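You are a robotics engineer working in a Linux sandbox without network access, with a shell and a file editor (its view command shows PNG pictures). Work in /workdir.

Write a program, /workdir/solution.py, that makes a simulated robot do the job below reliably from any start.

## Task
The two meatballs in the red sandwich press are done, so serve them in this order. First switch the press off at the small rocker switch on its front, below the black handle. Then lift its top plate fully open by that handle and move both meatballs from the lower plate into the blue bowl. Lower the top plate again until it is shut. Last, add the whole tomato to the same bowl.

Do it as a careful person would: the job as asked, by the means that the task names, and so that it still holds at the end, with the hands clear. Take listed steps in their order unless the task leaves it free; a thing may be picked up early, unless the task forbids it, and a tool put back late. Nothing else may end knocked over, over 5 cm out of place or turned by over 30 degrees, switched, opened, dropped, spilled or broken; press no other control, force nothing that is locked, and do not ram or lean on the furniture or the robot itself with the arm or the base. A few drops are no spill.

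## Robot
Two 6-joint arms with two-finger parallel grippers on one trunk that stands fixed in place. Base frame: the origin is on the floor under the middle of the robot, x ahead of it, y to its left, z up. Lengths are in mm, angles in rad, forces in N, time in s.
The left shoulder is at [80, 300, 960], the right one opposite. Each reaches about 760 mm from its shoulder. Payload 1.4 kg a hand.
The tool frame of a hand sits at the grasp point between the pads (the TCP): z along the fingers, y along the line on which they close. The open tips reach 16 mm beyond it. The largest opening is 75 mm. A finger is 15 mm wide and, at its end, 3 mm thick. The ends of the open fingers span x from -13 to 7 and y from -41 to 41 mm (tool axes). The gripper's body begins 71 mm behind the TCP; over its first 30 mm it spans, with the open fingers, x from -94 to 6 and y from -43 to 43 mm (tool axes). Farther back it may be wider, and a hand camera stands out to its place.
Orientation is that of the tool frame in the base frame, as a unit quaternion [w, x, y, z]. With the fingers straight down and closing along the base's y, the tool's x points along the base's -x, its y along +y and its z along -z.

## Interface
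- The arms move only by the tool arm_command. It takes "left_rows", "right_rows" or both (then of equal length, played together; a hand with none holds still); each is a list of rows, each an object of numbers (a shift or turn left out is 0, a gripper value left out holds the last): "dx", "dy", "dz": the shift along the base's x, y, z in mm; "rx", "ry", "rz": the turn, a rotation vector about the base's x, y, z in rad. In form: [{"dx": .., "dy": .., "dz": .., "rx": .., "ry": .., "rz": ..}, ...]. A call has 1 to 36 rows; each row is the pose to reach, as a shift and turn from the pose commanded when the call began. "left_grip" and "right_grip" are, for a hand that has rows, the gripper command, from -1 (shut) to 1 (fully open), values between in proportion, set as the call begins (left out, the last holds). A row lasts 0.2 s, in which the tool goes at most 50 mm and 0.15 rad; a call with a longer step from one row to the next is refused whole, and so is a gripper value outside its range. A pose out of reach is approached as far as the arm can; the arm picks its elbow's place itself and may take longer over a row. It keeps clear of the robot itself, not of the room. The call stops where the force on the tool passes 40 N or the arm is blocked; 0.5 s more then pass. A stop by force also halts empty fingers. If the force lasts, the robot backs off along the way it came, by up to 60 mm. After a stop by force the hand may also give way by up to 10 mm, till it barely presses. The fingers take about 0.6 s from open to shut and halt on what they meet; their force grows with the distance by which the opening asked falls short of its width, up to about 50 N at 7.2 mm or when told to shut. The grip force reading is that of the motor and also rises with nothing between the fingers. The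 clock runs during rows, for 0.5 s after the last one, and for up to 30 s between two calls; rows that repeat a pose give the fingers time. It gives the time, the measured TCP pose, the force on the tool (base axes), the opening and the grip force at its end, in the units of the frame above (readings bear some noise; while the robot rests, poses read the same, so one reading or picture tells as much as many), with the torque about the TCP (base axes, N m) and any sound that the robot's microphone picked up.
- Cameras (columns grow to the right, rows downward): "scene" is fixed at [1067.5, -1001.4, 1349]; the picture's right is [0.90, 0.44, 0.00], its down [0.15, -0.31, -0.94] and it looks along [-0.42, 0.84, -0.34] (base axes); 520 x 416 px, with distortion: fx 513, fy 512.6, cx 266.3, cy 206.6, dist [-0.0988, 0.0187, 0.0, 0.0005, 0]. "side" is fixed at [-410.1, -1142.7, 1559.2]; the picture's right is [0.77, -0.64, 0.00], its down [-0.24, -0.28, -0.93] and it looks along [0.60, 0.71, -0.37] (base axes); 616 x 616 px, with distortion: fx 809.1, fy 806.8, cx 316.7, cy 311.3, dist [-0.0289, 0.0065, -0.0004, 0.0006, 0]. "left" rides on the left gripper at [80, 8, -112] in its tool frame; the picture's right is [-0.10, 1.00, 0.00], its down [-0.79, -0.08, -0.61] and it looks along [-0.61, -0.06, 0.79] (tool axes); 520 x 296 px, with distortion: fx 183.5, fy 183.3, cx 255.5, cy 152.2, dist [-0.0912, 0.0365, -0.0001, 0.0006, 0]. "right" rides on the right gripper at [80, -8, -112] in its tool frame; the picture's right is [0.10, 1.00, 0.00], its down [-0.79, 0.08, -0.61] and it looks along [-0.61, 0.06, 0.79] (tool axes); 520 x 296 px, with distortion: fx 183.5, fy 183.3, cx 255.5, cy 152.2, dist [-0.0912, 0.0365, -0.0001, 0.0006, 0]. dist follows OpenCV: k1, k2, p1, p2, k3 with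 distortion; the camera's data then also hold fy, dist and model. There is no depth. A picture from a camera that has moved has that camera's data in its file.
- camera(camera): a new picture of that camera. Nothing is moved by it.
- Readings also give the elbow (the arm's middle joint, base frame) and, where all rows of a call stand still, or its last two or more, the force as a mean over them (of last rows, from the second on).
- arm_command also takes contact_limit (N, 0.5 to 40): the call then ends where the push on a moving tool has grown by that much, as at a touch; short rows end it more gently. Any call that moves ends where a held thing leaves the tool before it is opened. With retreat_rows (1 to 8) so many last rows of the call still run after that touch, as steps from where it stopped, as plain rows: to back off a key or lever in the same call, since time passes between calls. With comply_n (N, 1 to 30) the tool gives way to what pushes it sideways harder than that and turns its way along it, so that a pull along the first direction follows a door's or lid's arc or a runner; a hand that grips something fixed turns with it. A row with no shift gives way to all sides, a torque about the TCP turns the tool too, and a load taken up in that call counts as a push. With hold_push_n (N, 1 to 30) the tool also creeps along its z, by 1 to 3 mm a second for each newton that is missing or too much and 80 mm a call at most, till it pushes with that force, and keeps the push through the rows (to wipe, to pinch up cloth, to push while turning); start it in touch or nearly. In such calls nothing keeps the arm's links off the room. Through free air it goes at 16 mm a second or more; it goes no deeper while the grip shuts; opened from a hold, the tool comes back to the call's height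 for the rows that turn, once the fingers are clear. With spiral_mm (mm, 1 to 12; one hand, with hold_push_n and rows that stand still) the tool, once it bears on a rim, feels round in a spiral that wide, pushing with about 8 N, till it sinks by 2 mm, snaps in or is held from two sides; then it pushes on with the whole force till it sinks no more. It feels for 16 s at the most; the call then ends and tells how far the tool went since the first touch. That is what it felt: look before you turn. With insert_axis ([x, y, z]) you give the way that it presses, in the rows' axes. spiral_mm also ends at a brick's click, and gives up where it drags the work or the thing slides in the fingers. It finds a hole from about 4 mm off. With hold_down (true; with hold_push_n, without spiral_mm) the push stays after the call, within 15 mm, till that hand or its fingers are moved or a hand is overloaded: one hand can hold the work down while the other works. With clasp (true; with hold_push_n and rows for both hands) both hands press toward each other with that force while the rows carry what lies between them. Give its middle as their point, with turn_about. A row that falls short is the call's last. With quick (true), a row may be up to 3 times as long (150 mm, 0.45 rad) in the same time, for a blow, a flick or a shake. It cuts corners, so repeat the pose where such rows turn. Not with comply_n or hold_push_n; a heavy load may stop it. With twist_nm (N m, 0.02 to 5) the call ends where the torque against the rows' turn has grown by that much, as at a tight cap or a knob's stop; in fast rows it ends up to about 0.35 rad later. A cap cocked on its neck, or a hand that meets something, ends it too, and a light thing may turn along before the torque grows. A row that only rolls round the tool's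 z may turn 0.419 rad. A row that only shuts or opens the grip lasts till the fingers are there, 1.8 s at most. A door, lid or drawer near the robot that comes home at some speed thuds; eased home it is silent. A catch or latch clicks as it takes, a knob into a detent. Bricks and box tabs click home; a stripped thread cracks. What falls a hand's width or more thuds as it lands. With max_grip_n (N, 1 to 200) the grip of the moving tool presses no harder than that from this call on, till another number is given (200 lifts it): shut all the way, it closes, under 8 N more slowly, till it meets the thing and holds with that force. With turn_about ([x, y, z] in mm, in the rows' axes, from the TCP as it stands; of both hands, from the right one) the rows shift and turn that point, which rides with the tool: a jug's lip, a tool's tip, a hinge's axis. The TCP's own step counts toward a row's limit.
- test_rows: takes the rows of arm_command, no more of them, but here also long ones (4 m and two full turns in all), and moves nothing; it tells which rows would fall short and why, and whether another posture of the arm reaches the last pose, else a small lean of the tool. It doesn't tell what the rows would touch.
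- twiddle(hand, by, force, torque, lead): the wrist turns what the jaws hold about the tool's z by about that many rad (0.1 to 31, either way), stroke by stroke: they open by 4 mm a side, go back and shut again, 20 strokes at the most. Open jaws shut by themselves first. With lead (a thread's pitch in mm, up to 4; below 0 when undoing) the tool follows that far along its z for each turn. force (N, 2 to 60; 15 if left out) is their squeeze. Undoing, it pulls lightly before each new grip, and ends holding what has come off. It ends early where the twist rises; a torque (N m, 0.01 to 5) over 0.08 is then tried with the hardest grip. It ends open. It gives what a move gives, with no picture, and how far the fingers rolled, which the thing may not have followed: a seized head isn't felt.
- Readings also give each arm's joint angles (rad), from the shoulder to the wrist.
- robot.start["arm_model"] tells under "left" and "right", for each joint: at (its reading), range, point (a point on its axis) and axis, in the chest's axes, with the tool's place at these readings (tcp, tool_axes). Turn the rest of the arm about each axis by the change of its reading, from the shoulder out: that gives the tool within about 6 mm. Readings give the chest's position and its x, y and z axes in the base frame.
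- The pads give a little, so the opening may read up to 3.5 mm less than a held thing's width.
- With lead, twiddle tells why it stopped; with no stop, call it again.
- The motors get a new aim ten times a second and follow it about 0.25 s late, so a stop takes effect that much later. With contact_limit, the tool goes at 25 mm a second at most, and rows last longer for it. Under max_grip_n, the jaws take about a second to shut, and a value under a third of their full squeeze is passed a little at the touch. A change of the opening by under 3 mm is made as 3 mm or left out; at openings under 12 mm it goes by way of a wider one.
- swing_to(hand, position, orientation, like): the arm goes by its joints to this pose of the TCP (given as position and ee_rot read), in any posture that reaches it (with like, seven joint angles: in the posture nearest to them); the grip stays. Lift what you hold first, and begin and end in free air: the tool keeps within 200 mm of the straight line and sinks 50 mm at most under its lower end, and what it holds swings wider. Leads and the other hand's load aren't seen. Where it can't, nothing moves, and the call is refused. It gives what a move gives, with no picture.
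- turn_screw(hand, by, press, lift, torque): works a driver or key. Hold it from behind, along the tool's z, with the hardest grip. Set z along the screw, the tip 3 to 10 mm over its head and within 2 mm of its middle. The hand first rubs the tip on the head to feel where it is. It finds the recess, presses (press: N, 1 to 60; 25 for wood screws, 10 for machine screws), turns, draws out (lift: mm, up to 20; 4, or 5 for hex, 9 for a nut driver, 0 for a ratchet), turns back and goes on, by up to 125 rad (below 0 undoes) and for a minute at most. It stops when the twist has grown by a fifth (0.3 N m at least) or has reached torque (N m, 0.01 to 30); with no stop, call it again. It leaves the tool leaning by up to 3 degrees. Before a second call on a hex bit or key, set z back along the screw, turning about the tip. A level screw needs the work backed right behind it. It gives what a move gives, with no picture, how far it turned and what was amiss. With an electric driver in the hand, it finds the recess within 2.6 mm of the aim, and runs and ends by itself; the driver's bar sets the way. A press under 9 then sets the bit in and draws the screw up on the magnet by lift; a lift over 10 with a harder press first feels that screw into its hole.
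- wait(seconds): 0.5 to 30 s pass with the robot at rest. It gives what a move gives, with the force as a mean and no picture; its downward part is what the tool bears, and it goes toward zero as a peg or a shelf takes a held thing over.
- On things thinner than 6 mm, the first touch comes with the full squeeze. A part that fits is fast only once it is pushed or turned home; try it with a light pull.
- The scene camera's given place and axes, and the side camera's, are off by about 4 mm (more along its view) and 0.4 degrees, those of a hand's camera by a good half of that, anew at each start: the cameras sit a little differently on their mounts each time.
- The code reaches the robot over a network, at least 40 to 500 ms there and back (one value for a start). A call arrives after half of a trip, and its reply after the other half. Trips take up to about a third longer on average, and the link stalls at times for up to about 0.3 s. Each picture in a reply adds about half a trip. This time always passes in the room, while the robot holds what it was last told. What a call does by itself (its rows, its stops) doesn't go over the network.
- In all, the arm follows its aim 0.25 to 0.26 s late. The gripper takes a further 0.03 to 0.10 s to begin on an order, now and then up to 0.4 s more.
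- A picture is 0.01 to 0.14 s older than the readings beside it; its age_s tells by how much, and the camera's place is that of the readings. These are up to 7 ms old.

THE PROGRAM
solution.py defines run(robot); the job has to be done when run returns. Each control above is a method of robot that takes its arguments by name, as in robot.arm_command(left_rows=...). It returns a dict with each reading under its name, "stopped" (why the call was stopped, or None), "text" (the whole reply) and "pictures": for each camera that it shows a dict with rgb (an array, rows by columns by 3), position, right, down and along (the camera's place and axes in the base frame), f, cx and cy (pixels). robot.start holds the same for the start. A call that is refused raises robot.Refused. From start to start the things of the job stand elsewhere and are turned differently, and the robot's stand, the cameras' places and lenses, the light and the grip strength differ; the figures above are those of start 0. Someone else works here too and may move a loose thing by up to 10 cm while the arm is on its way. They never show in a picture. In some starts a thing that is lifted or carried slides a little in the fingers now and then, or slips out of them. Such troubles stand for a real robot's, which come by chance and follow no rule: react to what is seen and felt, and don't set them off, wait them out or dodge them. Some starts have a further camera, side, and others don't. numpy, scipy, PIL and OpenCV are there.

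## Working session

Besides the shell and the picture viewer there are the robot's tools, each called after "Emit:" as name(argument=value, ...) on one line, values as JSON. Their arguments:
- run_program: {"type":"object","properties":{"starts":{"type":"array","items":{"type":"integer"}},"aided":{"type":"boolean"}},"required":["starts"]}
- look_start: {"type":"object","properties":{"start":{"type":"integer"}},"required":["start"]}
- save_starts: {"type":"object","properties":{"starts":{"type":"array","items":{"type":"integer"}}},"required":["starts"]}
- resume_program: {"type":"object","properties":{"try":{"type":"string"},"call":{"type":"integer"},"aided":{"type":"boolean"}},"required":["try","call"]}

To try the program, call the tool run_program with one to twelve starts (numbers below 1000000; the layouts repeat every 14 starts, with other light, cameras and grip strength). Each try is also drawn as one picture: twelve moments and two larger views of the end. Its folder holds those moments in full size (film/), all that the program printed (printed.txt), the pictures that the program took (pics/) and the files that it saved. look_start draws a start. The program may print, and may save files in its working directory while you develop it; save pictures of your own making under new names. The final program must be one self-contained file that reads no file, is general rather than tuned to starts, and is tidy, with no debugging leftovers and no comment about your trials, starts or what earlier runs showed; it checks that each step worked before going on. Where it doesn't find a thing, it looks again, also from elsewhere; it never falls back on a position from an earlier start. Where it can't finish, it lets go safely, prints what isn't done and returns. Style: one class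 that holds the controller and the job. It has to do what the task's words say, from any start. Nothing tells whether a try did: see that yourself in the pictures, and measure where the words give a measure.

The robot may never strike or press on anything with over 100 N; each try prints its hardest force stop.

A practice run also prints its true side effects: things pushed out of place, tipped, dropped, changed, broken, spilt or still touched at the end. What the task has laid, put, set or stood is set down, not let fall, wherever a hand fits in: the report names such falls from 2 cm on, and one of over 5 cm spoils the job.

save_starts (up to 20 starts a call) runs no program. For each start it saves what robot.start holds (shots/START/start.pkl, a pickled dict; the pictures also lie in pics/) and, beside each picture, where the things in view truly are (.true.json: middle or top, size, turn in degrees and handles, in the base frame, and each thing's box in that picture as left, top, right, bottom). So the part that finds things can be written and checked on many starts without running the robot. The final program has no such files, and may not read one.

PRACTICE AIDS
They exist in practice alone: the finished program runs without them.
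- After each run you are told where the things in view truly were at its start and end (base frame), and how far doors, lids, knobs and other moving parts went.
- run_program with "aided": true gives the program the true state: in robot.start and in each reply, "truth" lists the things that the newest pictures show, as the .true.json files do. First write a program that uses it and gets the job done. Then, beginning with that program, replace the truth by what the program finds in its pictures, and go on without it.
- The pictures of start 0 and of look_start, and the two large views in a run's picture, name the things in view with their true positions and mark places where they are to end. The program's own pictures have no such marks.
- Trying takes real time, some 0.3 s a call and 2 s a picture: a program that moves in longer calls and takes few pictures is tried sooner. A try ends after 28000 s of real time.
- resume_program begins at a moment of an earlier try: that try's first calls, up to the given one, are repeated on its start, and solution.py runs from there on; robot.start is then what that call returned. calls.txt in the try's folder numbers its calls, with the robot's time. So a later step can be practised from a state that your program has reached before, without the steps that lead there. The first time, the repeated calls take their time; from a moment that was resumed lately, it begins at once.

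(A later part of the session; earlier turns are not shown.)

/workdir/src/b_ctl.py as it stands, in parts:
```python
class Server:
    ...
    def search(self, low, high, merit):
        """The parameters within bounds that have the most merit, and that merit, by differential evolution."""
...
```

Emit:
run_program(starts=[0,6,7,11,14,15,21,23,24,26,27,28], aided=true)

```text
start 0: the program ran to its end; ended at 385 s after 229 calls; force stops 0; side effects: meatball was let fall 4 cm into its place; meatball was let fall 3 cm into its place; picture: runs/017_start0/film.png
truly, at the start (base frame, mm): sandwich press switch middle [580.0, 2.0, 767.0], turned to 7.0 degrees (shut -7.0, open 7.0); sandwich press plate middle [614.0, 160.0, 851.0], turned to 7.4 degrees (shut 0.0, open 100.0); meatball middle [617.0, 51.0, 815.0], turned 79.0 degrees; blue rice bowl middle [768.0, -121.0, 768.0], turned 94.0 degrees; meatball middle [562.0, 111.0, 815.0], turned -88.0 degrees; tomato middle [504.0, -86.0, 766.0], turned 19.0 degrees; sandwich press middle [629.0, 171.0, 774.0], turned -55.0 degrees; sandwich press cord middle [757.0, 331.0, 775.0]
truly, at the end (base frame, mm): sandwich press switch middle [581.0, 2.0, 768.0], turned to -7.0 degrees (shut -7.0, open 7.0); sandwich press plate middle [610.0, 157.0, 833.0], turned to -0.0 degrees (shut 0.0, open 100.0); meatball middle [786.0, -123.0, 761.0], turned 94.0 degrees; blue rice bowl middle [768.0, -121.0, 768.0], turned 94.0 degrees; meatball middle [756.0, -134.0, 760.0], turned 167.0 degrees; tomato middle [767.0, -105.0, 795.0], turned 1.0 degrees; sandwich press middle [629.0, 171.0, 774.0], turned -55.0 degrees
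truly, parts that move: sandwich press switch turns from -7 (shut) to 7 (open) degrees: 7 at the start, -7 to 7 on the way, -7 at the end; sandwich press plate turns from 0 (shut) to 100 (open) degrees: 7.4 at the start, -0 to 100 on the way, -0 at the end
    spot tomato right @press [307.  -46.7  56.4] err [ 1.7 -1.5  1.4] r+0.2 31 1.00
[229] t=385.1 right n=21 p=[ 361.2 -414.3  991. ] F=[ 3.8 -0.7  1.6] w=72.4 f=0.0 
The meatballs and the tomato are in the bowl; the press is off and shut.
 calls 230

start 6: the program ran to its end; ended at 285 s after 180 calls; force stops 0; side effects: none; picture: runs/017_start6/film.png
truly, at the start (base frame, mm): sandwich press switch middle [530.0, -48.0, 767.0], turned to 7.0 degrees (shut -7.0, open 7.0); sandwich press plate middle [564.0, 110.0, 852.0], turned to 7.8 degrees (shut 0.0, open 100.0); meatball middle [560.0, 13.0, 815.0], turned -151.0 degrees; blue rice bowl middle [641.0, -169.0, 768.0], turned 133.0 degrees; tomato middle [497.0, -248.0, 766.0], turned 7.0 degrees; sandwich press middle [579.0, 121.0, 774.0], turned -55.0 degrees; sandwich press cord middle [707.0, 281.0, 775.0]; sandwich press plug middle [800.0, 300.0, 754.0], turned -90.0 degrees
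truly, at the end (base frame, mm): sandwich press switch middle [530.0, -48.0, 768.0], turned to -7.0 degrees (shut -7.0, open 7.0); sandwich press plate middle [561.0, 107.0, 833.0], turned to -0.0 degrees (shut 0.0, open 100.0); meatball middle [621.0, -168.0, 762.0], turned -171.0 degrees; blue rice bowl middle [641.0, -169.0, 768.0], turned 133.0 degrees; meatball middle [653.0, -182.0, 760.0], turned 68.0 degrees; tomato middle [652.0, -157.0, 794.0], turned 6.0 degrees; sandwich press middle [579.0, 121.0, 774.0], turned -55.0 degrees; sandwich press cord middle [707.0, 281.0, 775.0]
truly, parts that move: sandwich press switch turns from -7 (shut) to 7 (open) degrees: 7 at the start, -7 to 7 on the way, -7 at the end; sandwich press plate turns from 0 (shut) to 100 (open) degrees: 7.8 at the start, -0 to 100 on the way, -0 at the end
    confirm tomato right @press [ 271.  -111.8   67.4] err [  1.4 -12.1  13.4] r-0.1 26 0.87
[180] t=284.7 right n=14 p=[ 344.2 -410.3  993.7] F=[ 1.5 -0.1  1.4] w=70.7 f=0.0 
The meatballs and the tomato are in the bowl; the press is off and shut.
 calls 181

start 7: the program ran to its end; ended at 350 s after 193 calls; force stops 0; side effects: none; picture: runs/017_start7/film.png
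truly, at the start (base frame, mm): sandwich press switch middle [580.0, -48.0, 767.0], turned to 7.0 degrees (shut -7.0, open 7.0); sandwich press plate middle [614.0, 110.0, 852.0], turned to 7.9 degrees (shut 0.0, open 100.0); meatball middle [582.0, 28.0, 815.0], turned 28.0 degrees; blue rice bowl middle [735.0, -181.0, 768.0], turned -106.0 degrees; meatball middle [523.0, 156.0, 815.0], turned 37.0 degrees; tomato middle [547.0, -218.0, 766.0], turned -4.0 degrees; sandwich press middle [629.0, 121.0, 774.0], turned -55.0 degrees; sandwich press cord middle [757.0, 281.0, 775.0]
truly, at the end (base frame, mm): sandwich press switch middle [581.0, -48.0, 768.0], turned to -7.0 degrees (shut -7.0, open 7.0); sandwich press plate middle [610.0, 107.0, 833.0], turned to -0.0 degrees (shut 0.0, open 100.0); meatball middle [751.0, -175.0, 761.0], turned -18.0 degrees; blue rice bowl middle [735.0, -182.0, 768.0], turned -107.0 degrees; tomato middle [743.0, -197.0, 798.0], turned 10.0 degrees
truly, parts that move: sandwich press switch turns from -7 (shut) to 7 (open) degrees: 7 at the start, -7 to 7 on the way, -7 at the end; sandwich press plate turns from 0 (shut) to 100 (open) degrees: 7.9 at the start, -0 to 100 on the way, -0 at the end
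    spot tomato right @press [323.8 -90.5  59.4] err [-2.1 -1.5  1.4] r+0.3 26 0.90
[193] t=350.3 right n=20 p=[ 357.5 -406.9  993.1] F=[ 2.3 -0.2  0.1] w=70.7 f=0.1 
The meatballs and the tomato are in the bowl; the press is off and shut.
 calls 194

start 11: the program ran to its end; ended at 304 s after 179 calls; force stops 0; side effects: none; picture: runs/017_start11/film.png
truly, at the start (base frame, mm): sandwich press switch middle [580.0, -48.0, 767.0], turned to 7.0 degrees (shut -7.0, open 7.0); sandwich press plate middle [614.0, 110.0, 853.0], turned to 8.4 degrees (shut 0.0, open 100.0); meatball middle [627.0, 2.0, 815.0], turned -92.0 degrees; blue rice bowl middle [670.0, -226.0, 768.0], turned -70.0 degrees; meatball middle [606.0, 57.0, 815.0], turned 29.0 degrees; tomato middle [486.0, -134.0, 766.0], turned 160.0 degrees; sandwich press middle [629.0, 121.0, 774.0], turned -55.0 degrees; sandwich press cord middle [757.0, 281.0, 775.0]
truly, at the end (base frame, mm): sandwich press switch middle [580.0, -48.0, 768.0], turned to -7.0 degrees (shut -7.0, open 7.0); sandwich press plate middle [611.0, 107.0, 833.0], turned to -0.0 degrees (shut 0.0, open 100.0); meatball middle [656.0, -226.0, 761.0], turned -101.0 degrees; blue rice bowl middle [673.0, -228.0, 768.0], turned -71.0 degrees; meatball middle [689.0, -230.0, 761.0], turned -30.0 degrees; tomato middle [674.0, -229.0, 803.0], turned 138.0 degrees
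truly, parts that move: sandwich press switch turns from -7 (shut) to 7 (open) degrees: 7 at the start, -7 to 7 on the way, -7 at the end; sandwich press plate turns from 0 (shut) to 100 (open) degrees: 8.4 at the start, -0 to 100 on the way, -0 at the end
    confirm tomato right @press [ 312.7 -165.4   64.4] err [ 0.7 -0.7  1.4] r+0.2 35 1.00
[179] t=303.6 right n=12 p=[ 348.1 -408.4  996.4] F=[ 4.3 -2.8  3.9] w=70.7 f=0.1 
The meatballs and the tomato are in the bowl; the press is off and shut.
 calls 180

start 14: the program ran to its end; ended at 304 s after 180 calls; force stops 0; side effects: meatball was let fall 2 cm into its place; meatball was let fall 3 cm into its place; picture: runs/017_start14/film.png
truly, at the start (base frame, mm): sandwich press switch middle [580.0, 2.0, 767.0], turned to 7.0 degrees (shut -7.0, open 7.0); sandwich press plate middle [614.0, 160.0, 851.0], turned to 7.4 degrees (shut 0.0, open 100.0); meatball middle [617.0, 51.0, 815.0], turned 79.0 degrees; blue rice bowl middle [768.0, -121.0, 768.0], turned 94.0 degrees; meatball middle [562.0, 111.0, 815.0], turned -88.0 degrees; tomato middle [504.0, -86.0, 766.0], turned 19.0 degrees; sandwich press middle [629.0, 171.0, 774.0], turned -55.0 degrees; sandwich press cord middle [757.0, 331.0, 775.0]
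truly, at the end (base frame, mm): sandwich press switch middle [580.0, 2.0, 768.0], turned to -7.0 degrees (shut -7.0, open 7.0); sandwich press plate middle [610.0, 157.0, 833.0], turned to -0.0 degrees (shut 0.0, open 100.0); meatball middle [750.0, -121.0, 761.0], turned 74.0 degrees; blue rice bowl middle [768.0, -121.0, 768.0], turned 93.0 degrees; tomato middle [780.0, -132.0, 795.0], turned 4.0 degrees; sandwich press middle [629.0, 171.0, 774.0], turned -55.0 degrees
truly, parts that move: sandwich press switch turns from -7 (shut) to 7 (open) degrees: 7 at the start, -7 to 7 on the way, -7 at the end; sandwich press plate turns from 0 (shut) to 100 (open) degrees: 7.4 at the start, -0 to 100 on the way, -0 at the end
    spot tomato right @press [336.6 -50.9  58.4] err [ 1.8 -0.8  3.4] r-0.0 32 1.00
[180] t=304.2 right n=25 p=[ 356.9 -414.2  990.7] F=[4.1 0.  1.2] w=70.7 f=0.0 
The meatballs and the tomato are in the bowl; the press is off and shut.
 calls 181

start 15: the program ran to its end; ended at 304 s after 179 calls; force stops 0; side effects: none; picture: runs/017_start15/film.png
truly, at the start (base frame, mm): sandwich press switch middle [580.0, -48.0, 767.0], turned to 7.0 degrees (shut -7.0, open 7.0); sandwich press plate middle [614.0, 110.0, 854.0], turned to 8.6 degrees (shut 0.0, open 100.0); meatball middle [645.0, 6.0, 815.0], turned 73.0 degrees; blue rice bowl middle [779.0, -182.0, 768.0], turned -90.0 degrees; meatball middle [546.0, 136.0, 815.0], turned -87.0 degrees; tomato middle [526.0, -210.0, 766.0], turned -122.0 degrees; sandwich press middle [629.0, 121.0, 774.0], turned -55.0 degrees; sandwich press cord middle [757.0, 281.0, 775.0]
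truly, at the end (base frame, mm): sandwich press switch middle [580.0, -48.0, 768.0], turned to -7.0 degrees (shut -7.0, open 7.0); sandwich press plate middle [610.0, 107.0, 833.0], turned to -0.0 degrees (shut 0.0, open 100.0); meatball middle [795.0, -189.0, 761.0], turned 48.0 degrees; blue rice bowl middle [778.0, -182.0, 768.0], turned -89.0 degrees; meatball middle [762.0, -173.0, 760.0], turned -99.0 degrees; tomato middle [789.0, -169.0, 799.0], turned -130.0 degrees
truly, parts that move: sandwich press switch turns from -7 (shut) to 7 (open) degrees: 7 at the start, -7 to 7 on the way, -7 at the end; sandwich press plate turns from 0 (shut) to 100 (open) degrees: 8.6 at the start, -0 to 100 on the way, -0 at the end
    confirm tomato right @press [335.1 -44.4  65.6] err [ 5.7 -9.1  6.6] r+0.2 25 0.86
[179] t=304.4 right n=25 p=[ 349.7 -416.   999.8] F=[ 2.9 -0.4  2. ] w=71.3 f=0.1 
The meatballs and the tomato are in the bowl; the press is off and shut.
 calls 180

start 21: the program ran to its end; ended at 336 s after 206 calls; force stops 0; side effects: meatball was let fall 2 cm into its place; picture: runs/017_start21/film.png
truly, at the start (base frame, mm): sandwich press switch middle [580.0, -48.0, 767.0], turned to 7.0 degrees (shut -7.0, open 7.0); sandwich press plate middle [614.0, 110.0, 852.0], turned to 7.9 degrees (shut 0.0, open 100.0); meatball middle [582.0, 28.0, 815.0], turned 28.0 degrees; blue rice bowl middle [735.0, -181.0, 768.0], turned -106.0 degrees; meatball middle [523.0, 156.0, 815.0], turned 37.0 degrees; tomato middle [547.0, -218.0, 766.0], turned -4.0 degrees; sandwich press middle [629.0, 121.0, 774.0], turned -55.0 degrees; sandwich press cord middle [757.0, 281.0, 775.0]
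truly, at the end (base frame, mm): sandwich press switch middle [581.0, -48.0, 768.0], turned to -7.0 degrees (shut -7.0, open 7.0); sandwich press plate middle [610.0, 107.0, 833.0], turned to -0.0 degrees (shut 0.0, open 100.0); meatball middle [752.0, -183.0, 761.0], turned -15.0 degrees; blue rice bowl middle [735.0, -183.0, 768.0], turned -108.0 degrees; tomato middle [729.0, -166.0, 799.0], turned -5.0 degrees
truly, parts that move: sandwich press switch turns from -7 (shut) to 7 (open) degrees: 7 at the start, -7 to 7 on the way, -7 at the end; sandwich press plate turns from 0 (shut) to 100 (open) degrees: 7.9 at the start, -0 to 100 on the way, -0 at the end
    confirm tomato right @press [297.1 -86.8  58.5] err [ 4.6 -4.1 -0.5] r+0.2 30 1.00
[206] t=336.4 right n=24 p=[ 359.2 -410.2  996.2] F=[ 2.  -1.2  2.2] w=70.6 f=0.1 
The meatballs and the tomato are in the bowl; the press is off and shut.
 calls 207

start 23: the program ran to its end; ended at 376 s after 223 calls; force stops 0; side effects: meatball was let fall 2 cm into its place; meatball was let fall 3 cm into its place; picture: runs/017_start23/film.png
truly, at the start (base frame, mm): sandwich press switch middle [580.0, -48.0, 767.0], turned to 7.0 degrees (shut -7.0, open 7.0); sandwich press plate middle [614.0, 110.0, 853.0], turned to 8.5 degrees (shut 0.0, open 100.0); meatball middle [582.0, 94.0, 815.0], turned -128.0 degrees; blue rice bowl middle [752.0, -162.0, 768.0], turned 81.0 degrees; meatball middle [497.0, 152.0, 815.0], turned -90.0 degrees; tomato middle [581.0, -199.0, 766.0], turned 29.0 degrees; sandwich press middle [629.0, 121.0, 774.0], turned -55.0 degrees; sandwich press cord middle [757.0, 281.0, 775.0]
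truly, at the end (base frame, mm): sandwich press switch middle [582.0, -47.0, 768.0], turned to -7.0 degrees (shut -7.0, open 7.0); sandwich press plate middle [612.0, 108.0, 833.0], turned to -0.0 degrees (shut 0.0, open 100.0); meatball middle [751.0, -180.0, 761.0], turned -136.0 degrees; blue rice bowl middle [750.0, -162.0, 768.0], turned 86.0 degrees; meatball middle [764.0, -151.0, 760.0], turned 86.0 degrees; tomato middle [736.0, -156.0, 794.0], turned 38.0 degrees
truly, parts that move: sandwich press switch turns from -7 (shut) to 7 (open) degrees: 7 at the start, -7 to 7 on the way, -7 at the end; sandwich press plate turns from 0 (shut) to 100 (open) degrees: 8.5 at the start, -0 to 100 on the way, -0 at the end
    confirm tomato right @press [291.1 -74.   55.8] err [ 2.6 -1.4  1.8] r-0.5 25 0.83
[223] t=376.1 right n=13 p=[ 350.1 -417.7  996.7] F=[ 5.2 -2.   2.4] w=73.1 f=0.0 
The meatballs and the tomato are in the bowl; the press is off and shut.
 calls 224

start 24: the program ran to its end; ended at 328 s after 180 calls; force stops 0; side effects: none; picture: runs/017_start24/film.png
truly, at the start (base frame, mm): sandwich press switch middle [530.0, 2.0, 767.0], turned to 7.0 degrees (shut -7.0, open 7.0); sandwich press plate middle [564.0, 159.0, 850.0], turned to 7.0 degrees (shut 0.0, open 100.0); meatball middle [542.0, 57.0, 815.0], turned -13.0 degrees; blue rice bowl middle [673.0, -156.0, 768.0], turned 155.0 degrees; meatball middle [493.0, 139.0, 815.0], turned 107.0 degrees; tomato middle [546.0, -168.0, 766.0], turned -169.0 degrees; sandwich press middle [579.0, 171.0, 774.0], turned -55.0 degrees; sandwich press cord middle [707.0, 331.0, 775.0]; sandwich press plug middle [800.0, 350.0, 754.0], turned -90.0 degrees
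truly, at the end (base frame, mm): sandwich press switch middle [530.0, 2.0, 768.0], turned to -7.0 degrees (shut -7.0, open 7.0); sandwich press plate middle [561.0, 157.0, 833.0], turned to -0.0 degrees (shut 0.0, open 100.0); meatball middle [689.0, -158.0, 761.0], turned -26.0 degrees; blue rice bowl middle [673.0, -159.0, 768.0], turned 152.0 degrees; meatball middle [654.0, -161.0, 761.0], turned 63.0 degrees; tomato middle [676.0, -143.0, 800.0], turned -167.0 degrees; sandwich press middle [579.0, 171.0, 774.0], turned -55.0 degrees; sandwich press cord middle [707.0, 331.0, 775.0]
truly, parts that move: sandwich press switch turns from -7 (shut) to 7 (open) degrees: 7 at the start, -7 to 7 on the way, -7 at the end; sandwich press plate turns from 0 (shut) to 100 (open) degrees: 7 at the start, -0 to 100 on the way, -0 at the end
    spot tomato right @press [ 314.9 -103.3   60.4] err [ 2.1 -2.6  0.4] r+0.2 30 0.97
[180] t=328.1 right n=14 p=[ 355.9 -407.5  999. ] F=[ 2.8 -0.7  0.2] w=72.6 f=0.1 
The meatballs and the tomato are in the bowl; the press is off and shut.
 calls 181

start 26: the program ran to its end; ended at 293 s after 180 calls; force stops 0; side effects: none; picture: runs/017_start26/film.png
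truly, at the start (base frame, mm): sandwich press switch middle [580.0, 2.0, 767.0], turned to 7.0 degrees (shut -7.0, open 7.0); sandwich press plate middle [614.0, 160.0, 853.0], turned to 8.3 degrees (shut 0.0, open 100.0); meatball middle [611.0, 79.0, 815.0], turned -119.0 degrees; blue rice bowl middle [766.0, -128.0, 768.0], turned 16.0 degrees; meatball middle [563.0, 164.0, 815.0], turned 39.0 degrees; tomato middle [524.0, -116.0, 766.0], turned -89.0 degrees; sandwich press middle [629.0, 171.0, 774.0], turned -55.0 degrees; sandwich press cord middle [757.0, 331.0, 775.0]
truly, at the end (base frame, mm): sandwich press switch middle [580.0, 2.0, 768.0], turned to -7.0 degrees (shut -7.0, open 7.0); sandwich press plate middle [610.0, 157.0, 833.0], turned to -0.0 degrees (shut 0.0, open 100.0); meatball middle [747.0, -123.0, 761.0], turned -154.0 degrees; blue rice bowl middle [764.0, -131.0, 768.0], turned 19.0 degrees; tomato middle [775.0, -122.0, 802.0], turned -89.0 degrees; sandwich press middle [629.0, 171.0, 774.0], turned -55.0 degrees
truly, parts that move: sandwich press switch turns from -7 (shut) to 7 (open) degrees: 7 at the start, -7 to 7 on the way, -7 at the end; sandwich press plate turns from 0 (shut) to 100 (open) degrees: 8.3 at the start, -0 to 100 on the way, -0 at the end
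    confirm tomato right @press [326.3 -51.6  65.2] err [ 2.5 -3.2  3.2] r+0.4 29 0.94
[180] t=292.6 right n=25 p=[ 358.1 -418.7 1000.2] F=[ 5.6 -1.5  3.2] w=70.4 f=0.0 
The meatballs and the tomato are in the bowl; the press is off and shut.
 calls 181

start 27: the program ran to its end; ended at 374 s after 192 calls; force stops 0; side effects: meatball was let fall 3 cm into its place; meatball was let fall 3 cm into its place; picture: runs/017_start27/film.png
truly, at the start (base frame, mm): sandwich press switch middle [580.0, -48.0, 767.0], turned to 7.0 degrees (shut -7.0, open 7.0); sandwich press plate middle [614.0, 110.0, 853.0], turned to 8.2 degrees (shut 0.0, open 100.0); meatball middle [593.0, 10.0, 815.0], turned 132.0 degrees; blue rice bowl middle [775.0, -200.0, 768.0], turned 178.0 degrees; meatball middle [563.0, 109.0, 815.0], turned 43.0 degrees; tomato middle [504.0, -192.0, 766.0], turned 62.0 degrees; sandwich press middle [629.0, 121.0, 774.0], turned -55.0 degrees; sandwich press cord middle [757.0, 281.0, 775.0]
truly, at the end (base frame, mm): sandwich press switch middle [580.0, -48.0, 768.0], turned to -7.0 degrees (shut -7.0, open 7.0); sandwich press plate middle [611.0, 107.0, 833.0], turned to -0.0 degrees (shut 0.0, open 100.0); meatball middle [759.0, -199.0, 759.0], turned 105.0 degrees; blue rice bowl middle [775.0, -201.0, 768.0], turned 177.0 degrees; tomato middle [786.0, -189.0, 797.0], turned 77.0 degrees
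truly, parts that move: sandwich press switch turns from -7 (shut) to 7 (open) degrees: 7 at the start, -7 to 7 on the way, -7 at the end; sandwich press plate turns from 0 (shut) to 100 (open) degrees: 8.2 at the start, -0 to 100 on the way, -0 at the end
    confirm tomato right @press [348.  -60.2  66.4] err [  4.  -11.    9.4] r+0.2 27 0.93
[192] t=373.3 right n=25 p=[ 352.4 -416.4 1002.6] F=[ 3.2 -1.4  1.7] w=70.8 f=0.1 
The meatballs and the tomato are in the bowl; the press is off and shut.
 calls 193

start 28: the program ran to its end; ended at 351 s after 228 calls; force stops 0; side effects: meatball was let fall 4 cm into its place; picture: runs/017_start28/film.png
truly, at the start (base frame, mm): sandwich press switch middle [580.0, 2.0, 767.0], turned to 7.0 degrees (shut -7.0, open 7.0); sandwich press plate middle [614.0, 160.0, 851.0], turned to 7.4 degrees (shut 0.0, open 100.0); meatball middle [617.0, 51.0, 815.0], turned 79.0 degrees; blue rice bowl middle [768.0, -121.0, 768.0], turned 94.0 degrees; meatball middle [562.0, 111.0, 815.0], turned -88.0 degrees; tomato middle [504.0, -86.0, 766.0], turned 19.0 degrees; sandwich press middle [629.0, 171.0, 774.0], turned -55.0 degrees; sandwich press cord middle [757.0, 331.0, 775.0]
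truly, at the end (base frame, mm): sandwich press switch middle [580.0, 2.0, 768.0], turned to -7.0 degrees (shut -7.0, open 7.0); sandwich press plate middle [610.0, 157.0, 833.0], turned to -0.0 degrees (shut 0.0, open 100.0); meatball middle [765.0, -138.0, 760.0], turned 101.0 degrees; blue rice bowl middle [767.0, -120.0, 768.0], turned 96.0 degrees; meatball middle [773.0, -106.0, 762.0], turned -73.0 degrees; tomato middle [751.0, -121.0, 799.0], turned -6.0 degrees; sandwich press middle [629.0, 171.0, 774.0], turned -55.0 degrees
truly, parts that move: sandwich press switch turns from -7 (shut) to 7 (open) degrees: 7 at the start, -7 to 7 on the way, -7 at the end; sandwich press plate turns from 0 (shut) to 100 (open) degrees: 7.4 at the start, -0 to 100 on the way, -0 at the end
    spot tomato right @press [308.2 -66.3  55.9] err [-1.   1.2 -3.1] r+0.5 27 1.00
[228] t=350.8 right n=25 p=[ 357.5 -414.4  988.5] F=[ 5.3 -1.8  2. ] w=70.7 f=0.1 
The meatballs and the tomato are in the bowl; the press is off and shut.
 calls 229
```

```bash
cd /workdir/dev; python summ.py 017 | grep -v "release tomato\|tomato moved"; python hts.py 017 | grep -A5 "start0\|start28\|start23\|start27\|start14"
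```

```text
== 017_start0 calls 230 side The meatballs and the tomato are in the bowl; the press is off and shut.
   [127] release meatball 2 rel bowl [ 1. -4.] h 57 pitch 30 hold [-3. -0.  3.] true [-6. -2.  1.]
   [149] release meatball 2 rel bowl [-227.  217.] h 134 pitch 8 hold [-6.  0.  5.] true [-121. -277. -280.]
   [164] release meatball 2 rel bowl [-2. -2.] h 56 pitch 31 hold [-6.  0.  4.] true [-7. -2.  0.]
   plans 3 3 switch 3 unaligned 0 bowl [ 768. -121.  768.]
== 017_start6 calls 181 side The meatballs and the tomato are in the bowl; the press is off and shut.
   [83] release meatball 2 rel bowl [-3.  0.] h 21 pitch 64 hold [-7. -0.  6.] true [-0. -1.  3.]
   [102] release meatball 2 rel bowl [-180.  307.] h 139 pitch 15 hold [1. 0. 6.] true [ -20. -290. -229.]
   [117] release meatball 2 rel bowl [30. -3.] h 46 pitch 31 hold [-2. -0.  4.] true [-8. -1.  3.]
   plans 3 3 switch 1 unaligned 0 bowl [ 641. -169.  768.]
== 017_start7 calls 194 side The meatballs and the tomato are in the bowl; the press is off and shut.
   [90] release meatball 2 rel bowl [9. 1.] h 37 pitch 40 hold [-4. -0. -2.] true [-3. -1. -3.]
   [112] release meatball 2 rel bowl [-225.  318.] h 136 pitch 10 hold [-7. -0.  2.] true [ -51. -275. -252.]
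   [127] release meatball 2 rel bowl [-11.  -3.] h 39 pitch 49 hold [-1. -0.  7.] true [-4.  1. 10.]
   plans 3 3 switch 1 unaligned 0 bowl [ 735. -181.  768.]
== 017_start11 calls 180 side The meatballs and the tomato are in the bowl; the press is off and shut.
   [85] release meatball 2 rel bowl [-3. -1.] h 23 pitch 50 hold [7. 0. 5.] true [8. 3. 3.]
   [104] release meatball 2 rel bowl [-86. 269.] h 132 pitch 5 hold [-0. -0. 10.] true [-174. -258. -234.]
   [114] bowl moved [ 3. -2.  0.] tilt 0
   [116] release meatball 2 rel bowl [27. -3.] h 40 pitch 40 hold [-4.  0.  8.] true [-5. -0.  6.]
   plans 3 3 switch 1 unaligned 0 bowl [ 673. -228.  768.]
== 017_start14 calls 181 side The meatballs and the tomato are in the bowl; the press is off and shut.
   [84] release meatball 2 rel bowl [-3. -3.] h 48 pitch 31 hold [-3. -0.  4.] true [-4. -2. -0.]
   [103] release meatball 2 rel bowl [-230.  219.] h 128 pitch 4 hold [-1. -0. 10.] true [-117. -261. -297.]
   [115] release meatball 2 rel bowl [ 6. -1.] h 57 pitch 27 hold [-6.  0.  6.] true [-6.  0.  0.]
   plans 3 3 switch 1 unaligned 0 bowl [ 768. -121.  768.]
== 017_start15 calls 180 side The meatballs and the tomato are in the bowl; the press is off and shut.
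   [83] release meatball 2 rel bowl [-8. -4.] h 34 pitch 30 hold [ 4. -0.  8.] true [ 6. -1.  8.]
   [102] release meatball 2 rel bowl [-251.  305.] h 133 pitch 5 hold [2. 0. 7.] true [ -81. -255. -260.]
   [116] release meatball 2 rel bowl [-14.  -4.] h 53 pitch 33 hold [2. 0. 6.] true [0. 0. 5.]
   plans 3 3 switch 1 unaligned 1 bowl [ 779. -182.  768.]
== 017_start21 calls 207 side The meatballs and the tomato are in the bowl; the press is off and shut.
   [98] release meatball 2 rel bowl [14. -2.] h 35 pitch 40 hold [-3. -0.  6.] true [-2. -3.  3.]
   [117] release meatball 2 rel bowl [-230.  322.] h 130 pitch 9 hold [-1. -0.  8.] true [ -45. -281. -258.]
   [132] release meatball 2 rel bowl [-4. -3.] h 46 pitch 48 hold [-5. -0.  6.] true [-10.  -3.   8.]
   plans 4 3 switch 1 unaligned 5 bowl [ 735. -181.  768.]
== 017_start23 calls 224 side The meatballs and the tomato are in the bowl; the press is off and shut.
   [123] release meatball 2 rel bowl [ 6. -3.] h 44 pitch 29 hold [-0. -0.  3.] true [ 0. -2.  3.]
   [145] release meatball 2 rel bowl [-242.  253.] h 127 pitch 4 hold [-6. -0.  8.] true [-107. -265. -291.]
   [160] release meatball 2 rel bowl [21. 12.] h 58 pitch 27 hold [-6. -0.  8.] true [-6.  0.  8.]
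   plans 3 3 switch 3 unaligned 0 bowl [ 752. -162.  768.]
== 017_start24 calls 181 side The meatballs and the tomato are in the bowl; the press is off and shut.
   [81] release meatball 1 rel bowl [4. 0.] h 30 pitch 55 hold [-5.  0.  3.] true [-3. -2.  1.]
   [100] release meatball 2 rel bowl [-192.  280.] h 140 pitch 20 hold [ 2. -0.  6.] true [ -76. -313. -214.]
   [112] release meatball 2 rel bowl [-14.  -3.] h 37 pitch 60 hold [ 1. -0.  6.] true [-1.  0.  3.]
   [113] bowl moved [ 0. -3.  0.] tilt 0
   plans 3 3 switch 1 unaligned 0 bowl [ 673. -159.  768.]
== 017_start26 calls 181 side The meatballs and the tomato are in the bowl; the press is off and shut.
   [82] release meatball 2 rel bowl [-2. -2.] h 48 pitch 28 hold [-3.  0.  0.] true [ 2.  0. -4.]
   [101] release meatball 2 rel bowl [-228.  267.] h 130 pitch 5 hold [ 2. -0. 10.] true [ -84. -260. -277.]
   [115] bowl moved [-2. -2.  0.] tilt 0
   [115] release meatball 2 rel bowl [ 22. -13.] h 48 pitch 25 hold [-1. -0.  8.] true [-1. -1. 10.]
   plans 3 3 switch 1 unaligned 0 bowl [ 764. -130.  768.]
== 017_start27 calls 193 side The meatballs and the tomato are in the bowl; the press is off and shut.
   [87] release meatball 2 rel bowl [ 3. -3.] h 50 pitch 28 hold [ 9. -0.  7.] true [ 9. -3.  6.]
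   [106] release meatball 2 rel bowl [-235.  289.] h 128 pitch 9 hold [-4. -0. 10.] true [-105. -283. -238.]
   [118] release meatball 2 rel bowl [14.  0.] h 54 pitch 28 hold [-9. -0.  7.] true [-14.  -1.   7.]
   plans 4 3 switch 1 unaligned 0 bowl [ 775. -200.  768.]
== 017_start28 calls 229 side The meatballs and the tomato are in the bowl; the press is off and shut.
   [130] release meatball 2 rel bowl [12.  2.] h 56 pitch 26 hold [ 4. -0. 11.] true [ 1. -1. 11.]
   [149] release meatball 2 rel bowl [-229.  219.] h 134 pitch 14 hold [ 2. -0. 11.] true [-142. -304. -231.]
   [161] release meatball 2 rel bowl [7. 9.] h 50 pitch 26 hold [-2.  0.  8.] true [-3. -0.  5.]
   plans 3 3 switch 3 unaligned 1 bowl [ 768. -121.  768.]
== 017_start0
  plan h 52 xy [-5. -3.] p30: 116/114 80/80 68/67 55/57 dxy [-10.   1.]
  plan h 52 xy [-2. -0.] p30: 118/114 79/80 63/62 55/56 55/56 dxy [-3. -1.]
  plan h 64 xy [2. 1.] p28: 119/118 85/87 69/69 63/66 dxy [-1.  1.]
== 017_start6
  plan h 23 xy [3. 1.] p63: 85/86 49/50 37/37 31/28 23/21 dxy [6. 2.]
--
== 017_start14
  plan h 50 xy [-3. -2.] p30: 114/109 79/80 68/66 56/56 48/48 dxy [-4. -1.]
  plan h 52 xy [10.  3.] p26: 110/109 77/78 65/64 57/57 dxy [1. 2.]
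  plan h 63 xy [-2. -0.] p29: 114/114 81/82 68/69 65/68 dxy [-3.  3.]
== 017_start15
  plan h 40 xy [-5. -2.] p29: 102/101 63/63 54/50 47/43 38/34 dxy [-0. -0.]
--
== 017_start23
  plan h 45 xy [5. 1.] p28: 111/110 71/70 62/61 51/50 44/44 dxy [-2.  4.]
  plan h 51 xy [22. 13.] p27: 115/112 81/80 67/66 58/58 57/58 dxy [-3. -0.]
  plan h 62 xy [-10.   1.] p37: 110/111 86/87 68/69 64/64 dxy [1. 1.]
== 017_start24
  plan h 27 xy [0. 0.] p55: 95/96 55/55 39/39 34/30 dxy [-0. -0.]
--
== 017_start27
  plan h 49 xy [ 2. -2.] p27: 108/92 73/71 60/59 51/50 dxy [-3.  1.]
  plan h 50 xy [13.  2.] p27: 108/111 73/76 56/61 50/54 dxy [-6. -0.]
  plan h 63 xy [1. 0.] p30: 115/115 84/85 71/72 66/66 dxy [-2.  0.]
== 017_start28
  plan h 52 xy [8. 3.] p26: 114/101 79/79 65/64 55/56 dxy [-8. -0.]
  plan h 46 xy [11. 11.] p25: 107/107 70/71 59/60 48/50 dxy [-1.  1.]
  plan h 63 xy [0. 0.] p29: 118/118 88/88 70/69 64/64 76/66 dxy [1. 3.]
```

```bash
cd /workdir; cat > dev/sw.sh <<'E'
# sw.sh run: the attempts at the switch
awk '/PLAN switch/{print; next} /LAMP/{print ""; print; next} /lead-rocker/{sub(/ *lead-rocker /,""); gsub(/ +/," "); printf "%s |", $0}' /workdir/runs/$1/debug.txt
E
for r in 0 23 28; do echo == $r; sh dev/sw.sh 017_start$r; done
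```

```text
== 0
PLAN switch z [ 34.   86.6 -36.7] y [  3.  -40.  -91.6]
[ -4.9 -26.4 11.3] sw 7.0 |[ 1.3 -15.2 1.8] sw 7.0 |[ 1.1 -7.8 0.7] sw 7.0 |[-0.2 -6. 1.3] sw 7.0 |[ 0.7 -3.9 2. ] sw 7.0 |[ 0.3 -0.3 4.5] sw 7.0 |[-0.2 3.3 6.1] sw 7.0 |[-1.3 5.2 5. ] sw 7.0 |[0.8 7.7 4.6] sw 7.0 |[ 1.4 -7.4 -4.7] sw 7.0 |[ 0.8 -20. -6.8] sw 7.0 |
LAMP True sw 7.0
PLAN switch z [ 33.9  86.4 -37.2] y [  4.9 -41.1 -91. ]
[ -6. -26.8 8.5] sw 7.0 |[ 0.2 -13.2 6.4] sw 7.0 |[-0.5 -5.1 5.9] sw 7.0 |[ 0.4 -3. 3. ] sw 7.0 |[ 0.1 -0.1 5.1] sw 7.0 |[-0.6 3.1 4.9] sw 7.0 |[-0.8 5. 4.3] sw 7.0 |[-0.6 7.9 5. ] sw 7.0 |[-1. -2.9 0.7] sw 7.0 |[ -0.9 -16.4 -3.8] sw 7.0 |
LAMP True sw 7.0
PLAN switch z [ 32.6  91.2 -24.7] y [ -7.7 -23.5 -96.9]
[ -5.7 -28. 10.1] sw 7.0 |[ -0.8 -13.8 3.1] sw 7.0 |[-0.2 -6. 3.4] sw 7.0 |[-0.5 -4. 1.5] sw 7.0 |[ 0. -0.9 3.2] sw 7.0 |[-0. 2.4 3.4] sw -6.9 |[ 0.9 -5.5 -5.2] sw -7.0 |[ -0.5 -16.6 3.7] sw -7.0 |
LAMP False sw -7.0
== 23
PLAN switch z [  8.7  96.5 -24.8] y [-41.3  26.1  87.3]
[ 0. -26.6 16.6] sw 7.0 |[ 0.4 -10.8 11.4] sw 7.0 |[ 0.5 -1.5 11.7] sw 7.0 |[-0. -0.4 7.4] sw 7.0 |[-0.5 1.3 7. ] sw 6.8 |[0.1 4.4 6.9] sw 6.9 |[-0.2 5.5 5.7] sw 5.3 |[-0.4 5.8 5.8] sw 4.5 |[-0.7 6. 5. ] sw 3.6 |[-1. 6. 4.7] sw 3.0 |[-0.9 6.5 4.8] sw 2.7 |[-0.3 8.6 4.6] sw 2.9 |[-1.3 -4.6 1.3] sw 7.0 |[ -1.8 -16.8 5. ] sw 7.0 |
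LAMP True sw 7.0
PLAN switch z [ -3.4  96.8 -24.7] y [-37.1 -24.2 -89.7]
[ 3. -23.2 21.4] sw 7.0 |[ 2.1 -9.9 15.4] sw 7.0 |[ 1.6 0.1 18.3] sw 7.0 |[ 1.2 -0.9 9.5] sw 7.0 |[1.4 1. 8.2] sw 7.0 |[1.6 1.7 7.2] sw 6.9 |[1.1 4. 7.4] sw 7.0 |[1.6 5.6 6.6] sw 6.9 |[1.9 8.1 7.6] sw 6.2 |[ 1.2 -0.5 8.4] sw 7.0 |[ -1.9 -14.3 2.2] sw 7.0 |
LAMP True sw 7.0
PLAN switch z [ -2.3  96.8 -25.1] y [-31.4 -24.5 -91.7]
[ 2.9 -27.2 14.1] sw 7.0 |[ 1.4 -11.8 5.4] sw 7.0 |[-0. -4.7 5.6] sw 7.0 |[-0.1 -4.8 -0.2] sw 7.0 |[ 0.1 -2.1 1.9] sw 5.5 |[0.5 0.2 2.4] sw -7.0 |[-1.4 -4.3 -1.6] sw -7.0 |[ 0.3 -15.9 4.7] sw -7.0 |
LAMP False sw -7.0
== 28
PLAN switch z [ 34.   88.8 -31.1] y [ -3.3 -31.9 -94.7]
[ -4. -28.4 6.3] sw 7.0 |[ 2.2 -13.1 3.9] sw 7.0 |[ 1.4 -6.4 0.1] sw 7.0 |[ 0.3 -6.8 -1.2] sw 7.0 |[ 0.1 -6.8 -2.4] sw 7.0 |[ 0.4 -7.5 -3.7] sw 7.0 |[ 0.1 -5.4 1.7] sw 7.0 |[-1.1 -4.4 1.9] sw 7.0 |[ 0.8 -2.8 3.1] sw 7.0 |[0.4 1.1 5.8] sw 7.0 |[-0.1 5.5 9.4] sw 7.0 |[-0.5 9.3 12.8] sw 7.0 |[-0.1 -3.7 1.7] sw 7.0 |[ 2.7 -18.8 -6.2] sw 7.0 |
LAMP True sw 7.0
PLAN switch z [ 31.6  85.8 -40.5] y [ 10.7 -45.7 -88.3]
[ -5.1 -27. 9.9] sw 7.0 |[ -0.2 -13.8 6.3] sw 7.0 |[ 1.2 -7.1 2.7] sw 7.0 |[ 0.1 -4.3 3.8] sw 7.0 |[ 0.5 -0.7 6.3] sw 7.0 |[0.3 1.4 4.5] sw 7.0 |[0.1 3.6 5.2] sw 7.0 |[-0.3 7.5 4.7] sw 7.0 |[ 1.2 -6.9 -4.2] sw 7.0 |[ -0.4 -16.9 -3.4] sw 7.0 |
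LAMP True sw 7.0
PLAN switch z [ 32.1  91.4 -24.7] y [ -7.4 -23.6 -96.9]
[ -6.6 -29.2 6.2] sw 7.0 |[ 1.6 -13.6 2.7] sw 7.0 |[-0.1 -7.1 2.7] sw 7.0 |[-0.4 -4.2 0.1] sw 7.0 |[-0.6 -2.3 1.4] sw 7.0 |[-0.1 0.3 1.9] sw 5.9 |[0. 2.6 2.5] sw -7.0 |[-0.5 -6.2 -5.5] sw -7.0 |[ -0.6 -16. 2.4] sw -7.0 |
LAMP False sw -7.0
```

```bash
cd /workdir; python - <<'E'
import glob,re,numpy as np
rows=[]
for d in sorted(glob.glob('runs/01[567]*')):
    for l in open(d+'/debug.txt'):
        if l.startswith('PLAN switch'):
            z,y=[np.array(x.split(),float) for x in re.findall(r'\[(.*?)\]',l)]; tr=[]
        elif 'lead-rocker' in l:
            tr.append((*np.array(re.search(r'\[(.*?)\]',l).group(1).split(),float),float(l.split()[-1])))
        elif l.startswith('LAMP'):
            t=np.array(tr); 
            if len(t)<4: continue
            k=t[:-2,1].argmax(); c=t[:k+1]; c=c[c[:,1]>-2.5] if (c[:,1]>-2.5).any() else c[-1:]
            first=[r for r in t if r[3]<6.95]
            rows.append((abs(y[2]),f"{d[5:]:12} {'ok  ' if t[-1,3]<0 else 'FAIL'} pitch {np.degrees(np.arcsin(-z[2]/100)):3.0f} |yz| {abs(y[2]):3.0f} z {c[:,2].round(0)} y_end {t[k,1]:.0f} first touch {first[0][1:3] if first else None} n {len(t)-5}"))
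for r in sorted(rows): print(r[1])
E
```

```text
015_start2   ok   pitch  35 |yz|  65 z [2. 2. 2. 2. 2.] y_end 0 first touch [-2.4  2.1] n 5
016_start2   ok   pitch  35 |yz|  65 z [3. 1. 0. 0. 1. 1. 4.] y_end 1 first touch [-2.4  2.6] n 9
017_start11  ok   pitch  36 |yz|  70 z [4. 3. 4. 4. 3.] y_end 5 first touch [3.  3.6] n 5
015_start11  ok   pitch  36 |yz|  70 z [4. 4. 6. 5. 6.] y_end 7 first touch [4.2 5.9] n 5
016_start13  ok   pitch  19 |yz|  78 z [4. 1. 0. 2. 2.] y_end -0 first touch [-2.8 -1.6] n 9
017_start27  ok   pitch  19 |yz|  78 z [5.] y_end -0 first touch [-3.7 -0.2] n 9
015_start1   ok   pitch  17 |yz|  83 z [4.] y_end -2 first touch [-3.9  4.3] n 2
016_start1   ok   pitch  17 |yz|  83 z [4.] y_end -2 first touch [-5.1  2.8] n 2
017_start15  ok   pitch  17 |yz|  83 z [4.] y_end -2 first touch [-4.4  2.2] n 2
015_start3   ok   pitch  16 |yz|  85 z [3.] y_end -4 first touch [-3.9  2.9] n 1
016_start3   ok   pitch  16 |yz|  85 z [3.] y_end -3 first touch [-5.6  3. ] n 1
017_start21  ok   pitch  15 |yz|  86 z [4.] y_end -0 first touch [-2.6  2.5] n 3
016_start7   ok   pitch  15 |yz|  87 z [4. 4.] y_end 2 first touch [2.2 4.2] n 4
017_start7   ok   pitch  15 |yz|  87 z [5. 4. 5.] y_end 3 first touch [0.9 4.5] n 5
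016_start4   ok   pitch  15 |yz|  87 z [4.] y_end -1 first touch [-3.1  3.6] n 2
015_start9   ok   pitch  14 |yz|  87 z [3. 3. 4.] y_end 2 first touch [0.1 3.3] n 4
016_start9   ok   pitch  14 |yz|  87 z [4. 4.] y_end 2 first touch [-0.5  3.9] n 3
017_start23  FAIL pitch  14 |yz|  87 z [12.  7.  7.  7.  6.  6.  5.  5.  5.  5.] y_end 9 first touch [1.3 7. ] n 9
017_start24  ok   pitch  15 |yz|  88 z [4. 4. 4.] y_end 2 first touch [0.  3.5] n 4
016_start10  ok   pitch  15 |yz|  88 z [2. 3.] y_end 0 first touch [-2.   2.1] n 7
017_start6   ok   pitch  14 |yz|  88 z [2. 2. 2. 4.] y_end 5 first touch [1.8 1.9] n 5
017_start28  FAIL pitch  24 |yz|  88 z [6. 4. 5. 5.] y_end 8 first touch None n 5
017_start23  FAIL pitch  14 |yz|  90 z [18. 10.  8.  7.  7.  7.  8.] y_end 8 first touch [1.7 7.2] n 6
017_start0   FAIL pitch  22 |yz|  91 z [5. 5. 4. 5.] y_end 8 first touch None n 5
017_start0   FAIL pitch  22 |yz|  92 z [4. 6. 5. 5.] y_end 8 first touch None n 6
017_start23  ok   pitch  15 |yz|  92 z [2. 2.] y_end 0 first touch [-2.1  1.9] n 3
015_start5   ok   pitch  22 |yz|  92 z [ 2.  2. -1. -2. -3. -0.  1. -0.  2.  4.  5.] y_end 4 first touch [-1.7  1.5] n 11
015_start11  FAIL pitch  21 |yz|  93 z [ 2.  4.  2. -2. -2. -2. -2. -0.] y_end 4 first touch [ 2.8 -2.3] n 12
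016_start12  ok   pitch  21 |yz|  93 z [ 3. -2. -2. -2. -2. -1. -0.  2.  2.  0. -2. -1.  2.  3.] y_end 1 first touch [-1.8  2.8] n 15
017_start26  ok   pitch  21 |yz|  93 z [3. 3. 5.] y_end 2 first touch [-0.2  2.9] n 5
016_start5   ok   pitch  20 |yz|  93 z [ 1. -1. -1. -2. -1.  2.  0.  1.  0.  0.  9.] y_end 6 first touch [-2.8  1.2] n 13
017_start28  FAIL pitch  18 |yz|  95 z [ 6.  9. 13.] y_end 9 first touch None n 9
017_start14  ok   pitch  18 |yz|  95 z [2. 3. 4.] y_end 1 first touch [-1.   2.7] n 4
016_start0   ok   pitch  16 |yz|  96 z [4. 5.] y_end 3 first touch [3.3 4.9] n 3
016_start8   ok   pitch  15 |yz|  96 z [2. 3. 3.] y_end 3 first touch [1.3 3.4] n 5
017_start0   ok   pitch  14 |yz|  97 z [3. 3.] y_end 2 first touch [2.4 3.4] n 3
017_start28  ok   pitch  14 |yz|  97 z [1. 2. 2.] y_end 3 first touch [0.3 1.9] n 4
```

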